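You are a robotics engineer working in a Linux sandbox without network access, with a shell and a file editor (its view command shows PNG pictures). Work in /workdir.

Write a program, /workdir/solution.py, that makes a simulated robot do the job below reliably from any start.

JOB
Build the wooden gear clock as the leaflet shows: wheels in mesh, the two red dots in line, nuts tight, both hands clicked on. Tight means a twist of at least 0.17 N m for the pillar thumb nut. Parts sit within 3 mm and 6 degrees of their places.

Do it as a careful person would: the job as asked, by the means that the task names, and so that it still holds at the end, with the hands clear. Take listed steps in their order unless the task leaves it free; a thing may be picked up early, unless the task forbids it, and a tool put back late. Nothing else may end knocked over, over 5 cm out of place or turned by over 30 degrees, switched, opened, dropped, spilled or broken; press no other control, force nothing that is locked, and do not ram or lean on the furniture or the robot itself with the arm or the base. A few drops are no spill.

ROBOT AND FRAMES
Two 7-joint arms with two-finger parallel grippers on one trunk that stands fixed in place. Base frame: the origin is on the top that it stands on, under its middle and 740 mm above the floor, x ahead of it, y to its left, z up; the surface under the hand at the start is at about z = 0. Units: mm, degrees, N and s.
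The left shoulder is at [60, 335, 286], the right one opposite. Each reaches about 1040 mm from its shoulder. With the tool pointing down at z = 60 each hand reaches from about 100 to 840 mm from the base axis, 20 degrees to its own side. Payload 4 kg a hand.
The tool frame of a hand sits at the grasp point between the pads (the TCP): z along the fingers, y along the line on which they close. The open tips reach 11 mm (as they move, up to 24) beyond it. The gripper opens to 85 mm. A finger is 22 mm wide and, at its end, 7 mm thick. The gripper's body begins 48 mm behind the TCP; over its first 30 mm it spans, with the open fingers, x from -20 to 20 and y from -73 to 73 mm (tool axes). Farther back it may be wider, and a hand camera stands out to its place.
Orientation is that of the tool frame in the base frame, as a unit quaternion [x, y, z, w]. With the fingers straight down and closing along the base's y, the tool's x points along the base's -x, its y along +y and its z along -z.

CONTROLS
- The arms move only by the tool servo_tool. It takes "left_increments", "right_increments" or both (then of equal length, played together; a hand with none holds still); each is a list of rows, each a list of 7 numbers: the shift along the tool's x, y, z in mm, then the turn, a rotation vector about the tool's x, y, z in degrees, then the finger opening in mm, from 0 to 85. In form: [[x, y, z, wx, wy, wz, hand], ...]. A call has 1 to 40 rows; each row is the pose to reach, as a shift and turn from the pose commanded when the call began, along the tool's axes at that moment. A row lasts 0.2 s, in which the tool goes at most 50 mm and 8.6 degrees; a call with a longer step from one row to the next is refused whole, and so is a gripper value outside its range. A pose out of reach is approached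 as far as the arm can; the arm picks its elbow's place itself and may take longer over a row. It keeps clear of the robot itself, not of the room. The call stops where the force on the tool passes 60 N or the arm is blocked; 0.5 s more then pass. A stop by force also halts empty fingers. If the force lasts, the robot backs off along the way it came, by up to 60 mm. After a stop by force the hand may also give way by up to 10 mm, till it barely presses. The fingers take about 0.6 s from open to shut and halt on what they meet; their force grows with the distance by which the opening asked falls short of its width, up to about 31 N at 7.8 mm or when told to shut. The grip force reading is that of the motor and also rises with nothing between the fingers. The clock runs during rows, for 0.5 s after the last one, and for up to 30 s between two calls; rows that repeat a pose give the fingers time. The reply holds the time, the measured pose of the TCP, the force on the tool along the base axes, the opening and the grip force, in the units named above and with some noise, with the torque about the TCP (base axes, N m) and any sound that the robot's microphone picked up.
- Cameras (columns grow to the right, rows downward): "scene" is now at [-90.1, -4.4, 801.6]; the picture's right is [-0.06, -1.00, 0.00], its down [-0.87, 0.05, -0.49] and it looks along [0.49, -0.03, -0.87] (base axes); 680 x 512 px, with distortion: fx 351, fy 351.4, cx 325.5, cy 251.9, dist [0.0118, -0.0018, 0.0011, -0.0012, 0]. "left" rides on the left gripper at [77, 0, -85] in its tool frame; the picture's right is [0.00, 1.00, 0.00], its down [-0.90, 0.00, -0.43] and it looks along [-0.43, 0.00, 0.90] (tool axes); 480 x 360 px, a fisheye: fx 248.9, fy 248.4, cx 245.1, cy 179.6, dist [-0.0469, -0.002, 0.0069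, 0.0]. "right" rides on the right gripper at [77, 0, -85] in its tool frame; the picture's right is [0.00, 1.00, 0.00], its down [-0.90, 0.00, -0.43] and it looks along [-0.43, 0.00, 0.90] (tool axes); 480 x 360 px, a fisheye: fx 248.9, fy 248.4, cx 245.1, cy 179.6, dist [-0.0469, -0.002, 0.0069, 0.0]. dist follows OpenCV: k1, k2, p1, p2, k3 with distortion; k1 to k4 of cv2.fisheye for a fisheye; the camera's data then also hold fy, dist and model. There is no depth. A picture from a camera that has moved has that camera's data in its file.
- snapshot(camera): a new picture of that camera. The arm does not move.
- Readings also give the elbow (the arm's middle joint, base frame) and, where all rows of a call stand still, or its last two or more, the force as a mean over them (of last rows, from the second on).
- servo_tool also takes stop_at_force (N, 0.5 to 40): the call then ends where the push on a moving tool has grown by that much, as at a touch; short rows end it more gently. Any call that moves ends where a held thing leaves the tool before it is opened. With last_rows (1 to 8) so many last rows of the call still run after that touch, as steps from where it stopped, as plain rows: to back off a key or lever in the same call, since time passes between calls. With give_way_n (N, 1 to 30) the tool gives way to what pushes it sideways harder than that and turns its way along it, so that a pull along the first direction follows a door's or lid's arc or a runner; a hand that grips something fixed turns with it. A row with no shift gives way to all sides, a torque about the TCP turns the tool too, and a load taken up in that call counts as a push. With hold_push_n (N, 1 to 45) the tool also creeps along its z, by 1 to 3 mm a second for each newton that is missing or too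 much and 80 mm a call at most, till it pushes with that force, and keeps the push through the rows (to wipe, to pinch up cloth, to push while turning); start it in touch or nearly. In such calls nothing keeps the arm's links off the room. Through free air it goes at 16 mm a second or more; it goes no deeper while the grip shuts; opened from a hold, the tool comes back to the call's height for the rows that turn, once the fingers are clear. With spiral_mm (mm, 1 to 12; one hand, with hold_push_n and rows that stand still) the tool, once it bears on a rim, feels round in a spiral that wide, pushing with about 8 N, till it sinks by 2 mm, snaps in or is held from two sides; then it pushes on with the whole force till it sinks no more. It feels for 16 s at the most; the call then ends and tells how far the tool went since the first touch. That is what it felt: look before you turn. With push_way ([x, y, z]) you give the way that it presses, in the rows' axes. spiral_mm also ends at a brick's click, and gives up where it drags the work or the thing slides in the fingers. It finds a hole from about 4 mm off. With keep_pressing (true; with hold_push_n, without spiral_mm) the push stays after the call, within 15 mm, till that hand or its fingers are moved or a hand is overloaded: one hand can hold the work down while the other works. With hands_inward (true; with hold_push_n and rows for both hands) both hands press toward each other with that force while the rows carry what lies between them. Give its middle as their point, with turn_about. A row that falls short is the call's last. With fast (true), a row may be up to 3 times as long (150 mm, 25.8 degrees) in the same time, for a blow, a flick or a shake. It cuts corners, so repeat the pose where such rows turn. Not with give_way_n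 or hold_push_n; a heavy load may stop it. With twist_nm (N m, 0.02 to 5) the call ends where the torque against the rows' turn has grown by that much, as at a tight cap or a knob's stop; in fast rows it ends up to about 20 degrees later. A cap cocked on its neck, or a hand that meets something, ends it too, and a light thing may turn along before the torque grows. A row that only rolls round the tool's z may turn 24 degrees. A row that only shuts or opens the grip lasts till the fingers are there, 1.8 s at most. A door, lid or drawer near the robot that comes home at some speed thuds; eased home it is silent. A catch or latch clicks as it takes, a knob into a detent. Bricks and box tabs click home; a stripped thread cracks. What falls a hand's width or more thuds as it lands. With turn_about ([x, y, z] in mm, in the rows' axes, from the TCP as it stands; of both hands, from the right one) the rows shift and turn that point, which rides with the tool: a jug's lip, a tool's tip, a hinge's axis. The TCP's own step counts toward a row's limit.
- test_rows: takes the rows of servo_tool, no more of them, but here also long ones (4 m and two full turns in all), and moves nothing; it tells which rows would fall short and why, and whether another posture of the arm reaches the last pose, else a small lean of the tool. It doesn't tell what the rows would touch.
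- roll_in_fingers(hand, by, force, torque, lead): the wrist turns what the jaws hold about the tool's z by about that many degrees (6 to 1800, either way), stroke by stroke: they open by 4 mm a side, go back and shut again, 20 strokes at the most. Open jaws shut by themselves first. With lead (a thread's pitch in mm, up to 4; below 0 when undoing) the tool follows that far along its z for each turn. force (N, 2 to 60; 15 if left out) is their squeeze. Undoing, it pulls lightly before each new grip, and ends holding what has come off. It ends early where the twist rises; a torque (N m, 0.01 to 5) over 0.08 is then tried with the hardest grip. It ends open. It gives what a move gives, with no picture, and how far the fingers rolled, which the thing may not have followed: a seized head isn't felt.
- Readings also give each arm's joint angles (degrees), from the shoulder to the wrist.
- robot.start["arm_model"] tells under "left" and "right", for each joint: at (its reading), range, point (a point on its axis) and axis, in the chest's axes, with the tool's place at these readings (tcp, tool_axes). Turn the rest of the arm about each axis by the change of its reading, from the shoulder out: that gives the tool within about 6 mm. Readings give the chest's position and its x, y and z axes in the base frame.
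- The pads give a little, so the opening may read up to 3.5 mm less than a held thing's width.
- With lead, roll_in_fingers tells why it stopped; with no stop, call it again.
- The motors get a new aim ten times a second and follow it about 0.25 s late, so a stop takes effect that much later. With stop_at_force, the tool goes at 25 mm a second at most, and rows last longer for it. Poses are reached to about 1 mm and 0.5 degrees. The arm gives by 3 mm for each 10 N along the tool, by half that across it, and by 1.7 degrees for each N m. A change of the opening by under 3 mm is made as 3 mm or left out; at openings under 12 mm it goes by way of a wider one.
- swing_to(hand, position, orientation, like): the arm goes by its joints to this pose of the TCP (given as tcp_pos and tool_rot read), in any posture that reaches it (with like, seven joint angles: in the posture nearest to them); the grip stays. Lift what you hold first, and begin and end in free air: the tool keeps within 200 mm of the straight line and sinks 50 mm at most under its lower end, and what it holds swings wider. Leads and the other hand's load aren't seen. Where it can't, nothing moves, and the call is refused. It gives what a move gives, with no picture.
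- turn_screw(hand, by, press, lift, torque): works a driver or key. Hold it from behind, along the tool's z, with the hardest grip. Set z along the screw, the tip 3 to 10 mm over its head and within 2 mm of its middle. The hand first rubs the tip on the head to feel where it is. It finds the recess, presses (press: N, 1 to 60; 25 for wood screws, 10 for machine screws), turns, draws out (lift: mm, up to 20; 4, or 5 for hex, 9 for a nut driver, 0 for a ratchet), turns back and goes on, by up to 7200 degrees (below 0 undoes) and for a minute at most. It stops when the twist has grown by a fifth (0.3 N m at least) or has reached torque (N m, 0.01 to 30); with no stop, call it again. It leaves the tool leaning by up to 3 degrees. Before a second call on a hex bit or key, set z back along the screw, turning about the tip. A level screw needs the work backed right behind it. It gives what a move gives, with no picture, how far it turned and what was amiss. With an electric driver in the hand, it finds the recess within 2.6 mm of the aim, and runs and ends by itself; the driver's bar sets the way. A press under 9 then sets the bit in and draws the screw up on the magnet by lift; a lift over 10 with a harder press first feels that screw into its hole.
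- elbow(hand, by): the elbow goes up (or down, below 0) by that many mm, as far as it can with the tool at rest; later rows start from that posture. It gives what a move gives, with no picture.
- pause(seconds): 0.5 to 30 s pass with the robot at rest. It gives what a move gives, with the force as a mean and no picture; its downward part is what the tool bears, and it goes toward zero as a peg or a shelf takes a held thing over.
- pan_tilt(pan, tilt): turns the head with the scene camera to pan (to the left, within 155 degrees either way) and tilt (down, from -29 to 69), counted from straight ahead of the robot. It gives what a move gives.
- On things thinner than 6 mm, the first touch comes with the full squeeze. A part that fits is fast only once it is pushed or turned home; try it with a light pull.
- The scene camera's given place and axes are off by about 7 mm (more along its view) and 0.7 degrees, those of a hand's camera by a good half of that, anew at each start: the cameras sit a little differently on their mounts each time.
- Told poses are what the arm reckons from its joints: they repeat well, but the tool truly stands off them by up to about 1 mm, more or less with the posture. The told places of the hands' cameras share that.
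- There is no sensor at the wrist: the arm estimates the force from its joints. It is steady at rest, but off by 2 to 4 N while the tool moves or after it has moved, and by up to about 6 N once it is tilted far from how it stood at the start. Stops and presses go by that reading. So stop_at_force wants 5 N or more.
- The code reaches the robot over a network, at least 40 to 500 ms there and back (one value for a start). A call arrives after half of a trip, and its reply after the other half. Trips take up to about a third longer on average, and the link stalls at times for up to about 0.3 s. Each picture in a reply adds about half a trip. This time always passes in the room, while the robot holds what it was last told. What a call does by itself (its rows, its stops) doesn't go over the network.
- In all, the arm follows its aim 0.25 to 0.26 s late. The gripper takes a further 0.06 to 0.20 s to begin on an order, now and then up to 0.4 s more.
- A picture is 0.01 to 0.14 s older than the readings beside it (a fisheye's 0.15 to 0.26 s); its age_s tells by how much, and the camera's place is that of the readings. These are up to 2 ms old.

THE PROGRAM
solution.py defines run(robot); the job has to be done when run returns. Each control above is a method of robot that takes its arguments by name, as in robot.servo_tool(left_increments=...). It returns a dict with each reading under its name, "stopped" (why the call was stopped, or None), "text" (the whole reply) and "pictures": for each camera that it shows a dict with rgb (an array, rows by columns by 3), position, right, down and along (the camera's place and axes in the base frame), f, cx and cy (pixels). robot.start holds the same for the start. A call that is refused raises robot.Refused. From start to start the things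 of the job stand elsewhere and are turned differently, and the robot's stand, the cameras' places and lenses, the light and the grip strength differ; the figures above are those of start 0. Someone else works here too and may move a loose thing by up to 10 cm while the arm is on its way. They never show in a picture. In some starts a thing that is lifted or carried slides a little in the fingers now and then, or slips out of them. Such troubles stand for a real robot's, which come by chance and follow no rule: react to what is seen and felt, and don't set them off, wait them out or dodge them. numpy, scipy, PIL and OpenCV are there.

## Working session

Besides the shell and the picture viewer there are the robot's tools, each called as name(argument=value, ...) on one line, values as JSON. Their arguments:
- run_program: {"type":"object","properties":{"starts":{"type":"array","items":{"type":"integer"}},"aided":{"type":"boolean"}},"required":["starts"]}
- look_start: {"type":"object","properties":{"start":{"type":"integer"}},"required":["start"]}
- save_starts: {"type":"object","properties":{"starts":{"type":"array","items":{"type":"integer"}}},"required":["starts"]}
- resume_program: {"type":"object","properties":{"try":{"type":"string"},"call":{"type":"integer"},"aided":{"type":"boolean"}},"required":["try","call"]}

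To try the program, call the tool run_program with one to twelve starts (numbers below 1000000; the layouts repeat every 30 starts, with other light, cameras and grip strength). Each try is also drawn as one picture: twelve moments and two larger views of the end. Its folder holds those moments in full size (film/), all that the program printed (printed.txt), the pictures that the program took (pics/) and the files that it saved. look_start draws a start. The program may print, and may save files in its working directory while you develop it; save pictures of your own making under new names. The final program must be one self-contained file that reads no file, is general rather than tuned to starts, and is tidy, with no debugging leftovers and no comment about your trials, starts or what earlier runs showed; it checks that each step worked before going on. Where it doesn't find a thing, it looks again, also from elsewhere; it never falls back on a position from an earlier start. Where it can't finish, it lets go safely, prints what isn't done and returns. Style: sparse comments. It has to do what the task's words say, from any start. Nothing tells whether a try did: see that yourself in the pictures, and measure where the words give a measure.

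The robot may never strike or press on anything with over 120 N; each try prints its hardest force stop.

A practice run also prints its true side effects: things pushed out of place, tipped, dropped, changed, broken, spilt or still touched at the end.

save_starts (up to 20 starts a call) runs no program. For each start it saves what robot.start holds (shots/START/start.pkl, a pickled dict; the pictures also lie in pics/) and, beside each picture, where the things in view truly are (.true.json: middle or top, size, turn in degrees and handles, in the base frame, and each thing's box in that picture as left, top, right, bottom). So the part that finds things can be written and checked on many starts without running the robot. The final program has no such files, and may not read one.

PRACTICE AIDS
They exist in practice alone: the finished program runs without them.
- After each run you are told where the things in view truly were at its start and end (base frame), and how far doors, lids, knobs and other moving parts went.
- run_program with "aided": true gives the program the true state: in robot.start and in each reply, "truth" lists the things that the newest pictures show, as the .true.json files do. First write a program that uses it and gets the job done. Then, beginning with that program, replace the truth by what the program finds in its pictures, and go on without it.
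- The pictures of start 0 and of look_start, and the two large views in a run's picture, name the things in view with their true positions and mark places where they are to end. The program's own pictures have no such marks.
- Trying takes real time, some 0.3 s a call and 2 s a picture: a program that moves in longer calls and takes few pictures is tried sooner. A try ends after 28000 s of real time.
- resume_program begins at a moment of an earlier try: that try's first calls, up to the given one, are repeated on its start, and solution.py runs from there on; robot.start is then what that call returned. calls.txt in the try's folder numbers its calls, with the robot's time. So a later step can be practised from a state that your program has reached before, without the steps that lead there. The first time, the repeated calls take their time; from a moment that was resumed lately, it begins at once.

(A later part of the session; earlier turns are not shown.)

run_program(starts=[1,4,5,15,20,25], aided=true)

```text
start 1: the program ran to its end; ended at 56 s after 44 calls; force stops 0; side effects: none; picture: runs/015_start1/film.png
truly, at the start (base frame, mm): walnut back plate middle [319.0, -16.0, 35.0], turned -95.0 degrees; brass arbor pin middle [245.0, 248.0, 30.0], turned -62.0 degrees; cannon pinion middle [389.0, 191.0, 44.0], turned -98.0 degrees; minute wheel middle [294.0, 317.0, 30.0], turned -98.0 degrees; hour wheel middle [415.0, 299.0, 38.0], turned -98.0 degrees; chapter ring middle [403.0, -275.0, 23.0], turned -90.0 degrees; ring pillar middle [248.0, -175.0, 27.0], turned -90.0 degrees; ring pillar middle [248.0, -255.0, 27.0], turned -90.0 degrees; ring pillar middle [248.0, -335.0, 27.0], turned -90.0 degrees; pillar thumb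 nut middle [248.0, -215.0, 21.0], turned -90.0 degrees; pillar thumb nut middle [248.0, -295.0, 21.0], turned -90.0 degrees; pillar thumb nut middle [221.0, -409.0, 10.0], turned 176.0 degrees; short black pointer middle [388.0, -249.0, 23.0], turned -90.0 degrees; long black pointer middle [404.0, -301.0, 23.0], turned -90.0 degrees; gear clock leaflet middle [626.0, 5.0, 133.0], turned -88.0 degrees; chapter ring board middle [363.0, -275.0, 12.0], turned -90.0 degrees
truly, at the end (base frame, mm): walnut back plate middle [319.0, -16.0, 35.0], turned -95.0 degrees; brass arbor pin middle [245.0, 248.0, 30.0], turned -62.0 degrees; cannon pinion middle [389.0, 191.0, 44.0], turned -98.0 degrees; minute wheel middle [294.0, 317.0, 30.0], turned -98.0 degrees; hour wheel middle [415.0, 299.0, 38.0], turned -98.0 degrees; chapter ring middle [403.0, -275.0, 23.0], turned -90.0 degrees; ring pillar middle [248.0, -175.0, 27.0], turned -90.0 degrees; ring pillar middle [248.0, -255.0, 27.0], turned -90.0 degrees; ring pillar middle [248.0, -335.0, 27.0], turned -90.0 degrees; pillar thumb nut middle [248.0, -215.0, 21.0], turned -90.0 degrees; pillar thumb nut middle [248.0, -295.0, 21.0], turned -90.0 degrees; pillar thumb nut middle [221.0, -409.0, 10.0], turned 176.0 degrees; short black pointer middle [388.0, -249.0, 23.0], turned -90.0 degrees; long black pointer middle [404.0, -301.0, 23.0], turned -90.0 degrees; chapter ring board middle [363.0, -275.0, 12.0], turned -90.0 degrees; green cloth middle [232.0, 629.0, 17.0], its own corners [[191.0, 744.0, 1.0], [220.0, 652.0, 1.0], [348.0, 533.0, 1.0], [167.0, 592.0, 1.0]], 25% lying open

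start 4: the program ran to its end; ended at 76 s after 45 calls; force stops 0; side effects: none; picture: runs/015_start4/film.png
truly, at the start (base frame, mm): walnut back plate middle [269.0, -46.0, 35.0], turned -96.0 degrees; brass arbor pin middle [268.0, 116.0, 19.0], turned -56.0 degrees; cannon pinion middle [344.0, 141.0, 44.0], turned -90.0 degrees; minute wheel middle [231.0, 250.0, 30.0], turned -90.0 degrees; hour wheel middle [353.0, 251.0, 38.0], turned -90.0 degrees; chapter ring middle [336.0, -323.0, 23.0], turned -90.0 degrees; ring pillar middle [180.0, -224.0, 27.0], turned -90.0 degrees; ring pillar middle [181.0, -304.0, 27.0], turned -90.0 degrees; ring pillar middle [182.0, -384.0, 27.0], turned -90.0 degrees; pillar thumb nut middle [181.0, -264.0, 21.0], turned -90.0 degrees; pillar thumb nut middle [181.0, -344.0, 21.0], turned -90.0 degrees; pillar thumb nut middle [179.0, -482.0, 6.0], turned -108.0 degrees; short black pointer middle [321.0, -297.0, 23.0], turned -90.0 degrees; long black pointer middle [338.0, -349.0, 23.0], turned -90.0 degrees; gear clock leaflet middle [568.0, -62.0, 133.0], turned -92.0 degrees; chapter ring board middle [296.0, -323.0, 12.0], turned -90.0 degrees
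truly, at the end (base frame, mm): walnut back plate middle [269.0, -46.0, 35.0], turned -96.0 degrees; brass arbor pin middle [268.0, 116.0, 19.0], turned -56.0 degrees; cannon pinion middle [344.0, 141.0, 44.0], turned -90.0 degrees; minute wheel middle [231.0, 250.0, 30.0], turned -90.0 degrees; hour wheel middle [353.0, 251.0, 38.0], turned -90.0 degrees; chapter ring middle [336.0, -323.0, 23.0], turned -90.0 degrees; ring pillar middle [180.0, -224.0, 27.0], turned -90.0 degrees; ring pillar middle [181.0, -304.0, 27.0], turned -90.0 degrees; ring pillar middle [182.0, -384.0, 27.0], turned -90.0 degrees; pillar thumb nut middle [181.0, -264.0, 21.0], turned -90.0 degrees; pillar thumb nut middle [181.0, -344.0, 21.0], turned -90.0 degrees; pillar thumb nut middle [179.0, -482.0, 6.0], turned -108.0 degrees; short black pointer middle [321.0, -297.0, 23.0], turned -90.0 degrees; long black pointer middle [338.0, -349.0, 23.0], turned -90.0 degrees; chapter ring board middle [296.0, -323.0, 12.0], turned -90.0 degrees; green cloth middle [182.0, 579.0, 17.0], its own corners [[141.0, 694.0, 1.0], [170.0, 602.0, 1.0], [298.0, 483.0, 1.0], [117.0, 542.0, 1.0]], 25% lying open

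start 5: the program ran to its end; ended at 59 s after 46 calls; force stops 0; side effects: none; picture: runs/015_start5/film.png
truly, at the start (base frame, mm): walnut back plate middle [315.0, -58.0, 35.0], turned -1.0 degrees; brass arbor pin middle [345.0, 144.0, 30.0], turned 123.0 degrees; cannon pinion middle [390.0, 131.0, 44.0], turned -91.0 degrees; minute wheel middle [280.0, 243.0, 30.0], turned -91.0 degrees; hour wheel middle [402.0, 241.0, 38.0], turned -91.0 degrees; chapter ring middle [403.0, -325.0, 23.0], turned -90.0 degrees; ring pillar middle [248.0, -225.0, 27.0], turned -90.0 degrees; ring pillar middle [219.0, -391.0, 24.0], turned 166.0 degrees; ring pillar middle [266.0, -379.0, 24.0], turned -75.0 degrees; pillar thumb nut middle [248.0, -265.0, 21.0], turned -90.0 degrees; pillar thumb nut middle [248.0, -345.0, 21.0], turned -90.0 degrees; pillar thumb nut middle [204.0, -499.0, 6.0], turned -68.0 degrees; short black pointer middle [388.0, -299.0, 23.0], turned -90.0 degrees; long black pointer middle [404.0, -351.0, 23.0], turned -90.0 degrees; gear clock leaflet middle [600.0, 41.0, 133.0], turned -86.0 degrees; wheel rack middle [341.0, 197.0, 13.0], turned -91.0 degrees
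truly, at the end (base frame, mm): walnut back plate middle [315.0, -58.0, 35.0], turned -1.0 degrees; brass arbor pin middle [345.0, 144.0, 30.0], turned 123.0 degrees; cannon pinion middle [390.0, 131.0, 44.0], turned -91.0 degrees; minute wheel middle [280.0, 243.0, 30.0], turned -91.0 degrees; hour wheel middle [402.0, 241.0, 38.0], turned -91.0 degrees; chapter ring middle [403.0, -325.0, 23.0], turned -90.0 degrees; ring pillar middle [248.0, -225.0, 27.0], turned -90.0 degrees; ring pillar middle [219.0, -391.0, 24.0], turned 166.0 degrees; ring pillar middle [266.0, -379.0, 24.0], turned -75.0 degrees; pillar thumb nut middle [248.0, -265.0, 21.0], turned -90.0 degrees; pillar thumb nut middle [248.0, -345.0, 21.0], turned -90.0 degrees; pillar thumb nut middle [204.0, -499.0, 6.0], turned -68.0 degrees; short black pointer middle [388.0, -299.0, 23.0], turned -90.0 degrees; long black pointer middle [404.0, -351.0, 23.0], turned -90.0 degrees; chapter ring board middle [363.0, -325.0, 12.0], turned -90.0 degrees; green cloth middle [232.0, 579.0, 17.0], its own corners [[191.0, 694.0, 1.0], [220.0, 602.0, 1.0], [348.0, 483.0, 1.0], [167.0, 542.0, 1.0]], 25% lying open

start 15: the program ran to its end; ended at 84 s after 51 calls; force stops 0; side effects: none; picture: runs/015_start15/film.png
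truly, at the start (base frame, mm): walnut back plate middle [260.0, 85.0, 35.0], turned -84.0 degrees; brass arbor pin middle [177.0, 254.0, 14.0], turned -39.0 degrees; cannon pinion middle [355.0, 296.0, 44.0], turned -83.0 degrees; minute wheel middle [230.0, 392.0, 30.0], turned -83.0 degrees; hour wheel middle [351.0, 406.0, 38.0], turned -83.0 degrees; chapter ring middle [353.0, -175.0, 23.0], turned -90.0 degrees; ring pillar middle [198.0, -75.0, 27.0], turned -90.0 degrees; ring pillar middle [198.0, -155.0, 27.0], turned -90.0 degrees; ring pillar middle [198.0, -235.0, 27.0], turned -90.0 degrees; pillar thumb nut middle [198.0, -115.0, 21.0], turned -90.0 degrees; pillar thumb nut middle [198.0, -195.0, 21.0], turned -90.0 degrees; pillar thumb nut middle [214.0, -350.0, 6.0], turned -69.0 degrees; short black pointer middle [338.0, -149.0, 23.0], turned -90.0 degrees; long black pointer middle [354.0, -201.0, 23.0], turned -90.0 degrees; chapter ring board middle [313.0, -175.0, 12.0], turned -90.0 degrees; gear clock leaflet middle [575.0, 107.0, 133.0], turned -91.0 degrees
truly, at the end (base frame, mm): walnut back plate middle [260.0, 85.0, 35.0], turned -84.0 degrees; brass arbor pin middle [177.0, 254.0, 14.0], turned -39.0 degrees; cannon pinion middle [355.0, 296.0, 44.0], turned -83.0 degrees; minute wheel middle [230.0, 392.0, 30.0], turned -83.0 degrees; hour wheel middle [351.0, 406.0, 38.0], turned -83.0 degrees; chapter ring middle [353.0, -175.0, 23.0], turned -90.0 degrees; ring pillar middle [198.0, -75.0, 27.0], turned -90.0 degrees; ring pillar middle [198.0, -155.0, 27.0], turned -90.0 degrees; ring pillar middle [198.0, -235.0, 27.0], turned -90.0 degrees; pillar thumb nut middle [198.0, -115.0, 21.0], turned -90.0 degrees; pillar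 thumb nut middle [198.0, -195.0, 21.0], turned -90.0 degrees; pillar thumb nut middle [214.0, -350.0, 6.0], turned -69.0 degrees; short black pointer middle [338.0, -149.0, 23.0], turned -90.0 degrees; long black pointer middle [354.0, -201.0, 23.0], turned -90.0 degrees; chapter ring board middle [313.0, -175.0, 12.0], turned -90.0 degrees; wheel rack middle [297.0, 354.0, 13.0], turned -83.0 degrees
the left arm did not get to [258.  79. 171.] 74.02236208414075 12 [227.4  86.5 157.1] [175.2, -44.1, 90.1, 125.3, 46.9, 66.5, -56.9] None
the left arm did not get to [184. 228.  82.] 284.38608048349937 -20 [225.2 242.4 113.8] [175.2, -23.2, 120.5, 141.7, 40.6, 48.4, -176.3] None

start 20: the program ran to its end; ended at 61 s after 47 calls; force stops 0; side effects: none; picture: runs/015_start20/film.png
truly, at the start (base frame, mm): walnut back plate middle [334.0, 44.0, 35.0], turned -86.0 degrees; brass arbor pin middle [264.0, 269.0, 19.0], turned -178.0 degrees; cannon pinion middle [399.0, 231.0, 44.0], turned -90.0 degrees; minute wheel middle [287.0, 340.0, 30.0], turned -90.0 degrees; hour wheel middle [409.0, 341.0, 38.0], turned -90.0 degrees; chapter ring middle [391.0, -230.0, 23.0], turned -93.0 degrees; ring pillar middle [242.0, -122.0, 27.0], turned -93.0 degrees; ring pillar middle [238.0, -202.0, 27.0], turned -93.0 degrees; ring pillar middle [232.0, -299.0, 24.0], turned -24.0 degrees; pillar thumb nut middle [240.0, -162.0, 21.0], turned -93.0 degrees; pillar thumb nut middle [235.0, -242.0, 21.0], turned -93.0 degrees; pillar thumb nut middle [150.0, -329.0, 6.0], turned 36.0 degrees; short black pointer middle [378.0, -203.0, 23.0], turned -93.0 degrees; long black pointer middle [391.0, -256.0, 23.0], turned -93.0 degrees; gear clock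 leaflet middle [617.0, 123.0, 133.0], turned -90.0 degrees; wheel rack middle [349.0, 295.0, 13.0], turned -90.0 degrees
truly, at the end (base frame, mm): walnut back plate middle [334.0, 44.0, 35.0], turned -86.0 degrees; brass arbor pin middle [264.0, 269.0, 19.0], turned -178.0 degrees; cannon pinion middle [399.0, 231.0, 44.0], turned -90.0 degrees; minute wheel middle [287.0, 340.0, 30.0], turned -90.0 degrees; hour wheel middle [409.0, 341.0, 38.0], turned -90.0 degrees; chapter ring middle [391.0, -230.0, 23.0], turned -93.0 degrees; ring pillar middle [242.0, -122.0, 27.0], turned -93.0 degrees; ring pillar middle [238.0, -202.0, 27.0], turned -93.0 degrees; ring pillar middle [232.0, -299.0, 24.0], turned -24.0 degrees; pillar thumb nut middle [240.0, -162.0, 21.0], turned -93.0 degrees; pillar thumb nut middle [235.0, -242.0, 21.0], turned -93.0 degrees; pillar thumb nut middle [150.0, -329.0, 6.0], turned 36.0 degrees; short black pointer middle [378.0, -203.0, 23.0], turned -93.0 degrees; long black pointer middle [391.0, -256.0, 23.0], turned -93.0 degrees; chapter ring board middle [351.0, -228.0, 12.0], turned -93.0 degrees; wheel rack middle [349.0, 295.0, 13.0], turned -90.0 degrees
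the right arm did not get to [ 153. -377.   61.] -85.84761438971 -40 [ 159.1 -375.7  109.5] [-103.4, 42.8, -56.7, 138.2, 15.0, 49.6, 127.4] None

start 25: the program ran to its end; ended at 75 s after 45 calls; force stops 0; side effects: none; picture: runs/015_start25/film.png
truly, at the start (base frame, mm): walnut back plate middle [216.0, -90.0, 35.0], turned 92.0 degrees; brass arbor pin middle [227.0, 146.0, 30.0], turned -23.0 degrees; cannon pinion middle [342.0, 106.0, 44.0], turned -95.0 degrees; minute wheel middle [241.0, 226.0, 30.0], turned -95.0 degrees; hour wheel middle [363.0, 215.0, 38.0], turned -95.0 degrees; chapter ring middle [353.0, -375.0, 23.0], turned -90.0 degrees; ring pillar middle [198.0, -275.0, 27.0], turned -90.0 degrees; ring pillar middle [198.0, -355.0, 27.0], turned -90.0 degrees; ring pillar middle [198.0, -435.0, 27.0], turned -90.0 degrees; pillar thumb nut middle [198.0, -315.0, 21.0], turned -90.0 degrees; pillar thumb nut middle [198.0, -395.0, 21.0], turned -90.0 degrees; pillar thumb nut middle [146.0, -440.0, 6.0], turned -36.0 degrees; short black pointer middle [338.0, -349.0, 23.0], turned -90.0 degrees; long black pointer middle [354.0, -401.0, 23.0], turned -90.0 degrees; gear clock leaflet middle [572.0, -140.0, 133.0], turned -91.0 degrees; chapter ring board middle [313.0, -375.0, 12.0], turned -90.0 degrees
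truly, at the end (base frame, mm): walnut back plate middle [216.0, -90.0, 35.0], turned 92.0 degrees; brass arbor pin middle [227.0, 146.0, 30.0], turned -23.0 degrees; cannon pinion middle [342.0, 106.0, 44.0], turned -95.0 degrees; minute wheel middle [241.0, 226.0, 30.0], turned -95.0 degrees; hour wheel middle [363.0, 215.0, 38.0], turned -95.0 degrees; chapter ring middle [353.0, -375.0, 23.0], turned -90.0 degrees; ring pillar middle [198.0, -275.0, 27.0], turned -90.0 degrees; ring pillar middle [198.0, -355.0, 27.0], turned -90.0 degrees; ring pillar middle [198.0, -435.0, 27.0], turned -90.0 degrees; pillar thumb nut middle [198.0, -315.0, 21.0], turned -90.0 degrees; pillar thumb nut middle [198.0, -395.0, 21.0], turned -90.0 degrees; pillar thumb nut middle [146.0, -440.0, 6.0], turned -36.0 degrees; short black pointer middle [338.0, -349.0, 23.0], turned -90.0 degrees; long black pointer middle [354.0, -401.0, 23.0], turned -90.0 degrees; chapter ring board middle [313.0, -375.0, 12.0], turned -90.0 degrees; green cloth middle [182.0, 529.0, 17.0], its own corners [[141.0, 644.0, 1.0], [170.0, 552.0, 1.0], [298.0, 433.0, 1.0], [117.0, 492.0, 1.0]], 25% lying open
```

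```bash
cd /workdir; ls runs; tail -qn1 runs/01[5-9]*/calls.txt
```

```text
002_start1
004_start0
005_start0
006_start0
007_start0
008_start0
009_start0
010_start0
011_start0
012_start0
013_start0
014_start0
015_start1
015_start15
015_start20
015_start25
015_start4
015_start5
44 55.5 s snapshot
51 83.7 s snapshot
47 60.4 s snapshot
45 74.9 s snapshot
45 75.4 s snapshot
46 58.9 s snapshot
```

```bash
cd /workdir && ls && ls dev runs && cat dev/head.py dev/motion.py
```

```text
dev
layouts.txt
pics
runs
shots
solution.py
start0
v
dev:
ba.py
base.py
e1.py
e10.py
e11.py
e2.py
e3.py
e4.py
e5.py
e6.py
e7.py
e8.py
e9.py
geo.py
he0_left.npy
he0_right.npy
head.py
motion.py
pp.py
sheet.py
tl.py

runs:
002_start1
004_start0
005_start0
006_start0
007_start0
008_start0
009_start0
010_start0
011_start0
012_start0
013_start0
014_start0
015_start1
015_start15
015_start20
015_start25
015_start4
015_start5
"""Builds the wooden gear clock with two arms, guided by the cameras and by touch."""
import math
from dataclasses import dataclass, replace

import cv2
import numpy as np
from scipy.ndimage import gaussian_filter1d
from scipy.spatial.transform import Rotation

UP = np.array([0., 0., 1.])


class Trouble(Exception):
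    """A step did not work as expected."""


def wrap(angle, period=360.):
    return (angle + period / 2) % period - period / 2


def heading(angle):
    a = np.radians(angle)
    return np.stack([np.cos(a), np.sin(a), 0 * a], -1)


def bearing(vector):
    return math.degrees(math.atan2(vector[1], vector[0]))


def apart(a, b):
    return math.hypot(a[0] - b[0], a[1] - b[1])


def unit(v):
    return v / (np.linalg.norm(v, axis=-1, keepdims=True) + 1e-12)


def at_height(point, z):
    return np.array([point[0], point[1], z], float)


def turn(vector):
    """Rotation matrix of a rotation vector in degrees."""
    return cv2.Rodrigues(np.radians(np.asarray(vector, float)))[0]


def turn_vector(matrix):
    return Rotation.from_matrix(matrix).as_rotvec(degrees=True)


# ---------------------------------------------------------------- arms

CAMERA_PLACE = np.array([77., 0., -85.])
WRIST_BACK = 310.
REACH = (258., 705.)


def tool_axes(yaw, pitch=0.):
    """Fingers down with the camera behind the heading `yaw`; pitch swings the tips toward that heading."""
    return turn([0, 0, yaw]) @ turn([0, 180 - pitch, 0])


def tip_reach(gap):
    """How far the finger tips stand beyond the TCP at this opening."""
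    return math.sqrt(57.15 ** 2 - (gap / 2 - 6) ** 2) - 33.15


class Hand:
    def __init__(self, robot, side):
        self.robot, self.side = robot, side
        self.sign = 1 if side == 'left' else -1
        start = robot.start
        self.shoulder = np.array(start['chest position']) + start['arm_model'][side]['point'][1]
        self.mount = np.zeros(6)
        self.calibrated = False
        self.sounds = []
        self.read(start)
        self.aim = self.pos, self.axes
        self.opening = min(85., self.gap)

    def read(self, reply):
        self.pos = np.array(reply[self.side + '_tcp_pos'], float)
        self.axes = Rotation.from_quat(reply[self.side + '_tool_rot']).as_matrix()
        self.force = np.array(reply[self.side + '_ft_force'], float)
        self.gap = reply[self.side + '_finger_gap']
        self.joints = reply[self.side + '_joint angles']
        self.stopped = reply['stopped']
        self.sounds += [line for line in reply['text'].splitlines() if line.startswith('heard')]

    def wrist(self, pos, yaw, pitch):
        return pos - WRIST_BACK * tool_axes(yaw, pitch)[:, 2] - self.shoulder

    @property
    def pitch(self):
        axes = self.aim[1]
        return math.degrees(math.atan2(axes[:, 2] @ np.cross(axes[:, 1], UP), -axes[2, 2]))

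    @property
    def yaw(self):
        """The tool's heading, counted on through the range of the last joint."""
        pos, axes = self.aim
        rolled = self.joints[6] + self.joints[4] * math.cos(math.radians(self.joints[5]))
        rough = bearing(pos - WRIST_BACK * axes[:, 2] - self.shoulder) + self.sign * (180 - rolled)
        return rough + wrap(bearing(axes[:, 1]) - 90 - rough)

    def reaches(self, pos, yaw, pitch):
        wrist = self.wrist(pos, yaw, pitch)
        if not (REACH[0] < np.linalg.norm(wrist) < REACH[1] and 20 < self.sign * (yaw - bearing(wrist)) < 340):
            return False
        camera = pos + tool_axes(yaw, pitch) @ CAMERA_PLACE
        return apart(camera, self.shoulder) > 92 and apart(pos, self.shoulder) > 70 and math.hypot(*wrist[:2]) > 200

    def play(self, poses, gap=None, **options):
        """Runs through (position, axes) poses and keeps track of where the arm is now aimed."""
        self.opening = self.opening if gap is None else gap
        start, axes = self.aim
        rows = [[*map(float, axes.T @ (p - start)), *map(float, turn_vector(axes.T @ r)), float(self.opening)]
                for p, r in poses]
        self.read(self.robot.servo_tool(**{self.side + '_increments': rows}, **options))
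        pos, axes = poses[-1]
        if self.stopped:
            way = unit(pos - start)
            pos = start + way * (way @ (self.pos - start))
        shift, twist = self.pos - pos, turn_vector(self.axes @ axes.T)
        lost = np.linalg.norm(shift) > 1.8 or np.linalg.norm(twist) > 1.1 or 'hold_push_n' in options
        share = 1. if lost else .2
        self.aim = pos + share * shift, turn(share * twist) @ axes

    def line(self, pos, yaw=None, pitch=None, step=30., rest=0, **options):
        """A short straight move, `step` mm a row."""
        start, axes = self.aim
        goal = tool_axes(self.yaw if yaw is None else yaw, self.pitch if pitch is None else pitch)
        twist = turn_vector(goal @ axes.T)
        n = max(1, math.ceil(np.linalg.norm(pos - start) / step), math.ceil(np.linalg.norm(twist) / 8))
        n = min(n, 40 - rest)
        shares = [k / n for k in range(1, n + 1)] + [1] * rest
        self.play([(start + t * (pos - start), turn(t * twist) @ axes) for t in shares], **options)

    def shift(self, by, **options):
        self.line(self.aim[0] + by, **options)

    def set_gap(self, gap):
        self.play([self.aim], gap=gap)

    def route(self, pos, yaw, pitch, via):
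        """Poses up to the height `via`, across with the wrist kept off the shoulder, and down."""
        start, yaw0, pitch0 = self.aim[0], self.yaw, self.pitch
        first, last = at_height(start, max(start[2], via)), at_height(pos, max(pos[2], via))
        wrist0, wrist1 = self.wrist(first, yaw0, pitch0), self.wrist(last, yaw, pitch)
        nearest = min(REACH[0] + 10, np.linalg.norm(wrist0), np.linalg.norm(wrist1))
        narrowest = min(220, math.hypot(*wrist0[:2]), math.hypot(*wrist1[:2]))
        roll0, roll1 = yaw0 - bearing(wrist0), yaw - bearing(wrist1)
        shares = np.linspace(0, 1, 81)[1:]
        dense = [(start + t * (first - start), yaw0, pitch0) for t in shares[3::4]]
        for t in shares:
            wrist, lean = wrist0 + t * (wrist1 - wrist0), pitch0 + t * (pitch - pitch0)
            wrist[2] = first[2] + t * (last[2] - first[2]) + WRIST_BACK * math.cos(math.radians(lean)) - self.shoulder[2]
            least = max(narrowest, math.sqrt(max(0., nearest ** 2 - wrist[2] ** 2)))
            wrist[:2] *= max(1., least / math.hypot(*wrist[:2]))
            way = bearing(wrist) + roll0 + t * (roll1 - roll0)
            dense.append((self.shoulder + wrist + WRIST_BACK * tool_axes(way, lean)[:, 2], way, lean))
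        dense += [(last + t * (pos - last), yaw, pitch) for t in shares[3::4]]
        poses, kept = [], (start, yaw0, pitch0)
        for i, (here, ahead) in enumerate(zip(dense, dense[1:])):
            far = np.linalg.norm(ahead[0] - kept[0]) > 42 or math.hypot(ahead[1] - kept[1], ahead[2] - kept[2]) > 7.9
            corner = i in (19, 99) and np.linalg.norm(here[0] - kept[0]) > 5
            if far or corner:
                kept = here
                poses.append((here[0], tool_axes(here[1], here[2])))
        return poses + [(pos, tool_axes(yaw, pitch))]

    def travel(self, pos, yaw, pitch, via=0., gap=None):
        """A move through free air."""
        for attempt in range(4):
            poses = self.route(pos, yaw, pitch, via)
            calls = math.ceil(len(poses) / 20) if abs(yaw - self.yaw) > 165 else math.ceil(len(poses) / 40)
            for part in np.array_split(np.arange(len(poses)), calls):
                self.play([poses[i] for i in part], gap=gap)
                if self.stopped or np.linalg.norm(self.pos - poses[part[-1]][0]) > 8:
                    break
            if np.linalg.norm(self.pos - pos) < 3 and np.linalg.norm(turn_vector(self.axes.T @ poses[-1][1])) < 1.5:
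                return
            if self.stopped and 'force' in self.stopped:
                break
        raise Trouble(f'the {self.side} arm did not get to {pos.round()}')

    def postures(self, point, offset, pitches, yaws=None):
        """All reachable (pos, yaw, pitch) that bring the tool's point `offset` to `point`."""
        middle = bearing(point - self.shoulder) + self.sign * 180
        yaws = self.yaw + np.arange(-180, 180, 7.5) if yaws is None else yaws
        for pitch in pitches:
            for yaw in yaws:
                yaw = middle + wrap(yaw - middle)
                pos = point - tool_axes(yaw, pitch) @ offset
                if self.reaches(pos, yaw, pitch):
                    yield pos, yaw, pitch
```

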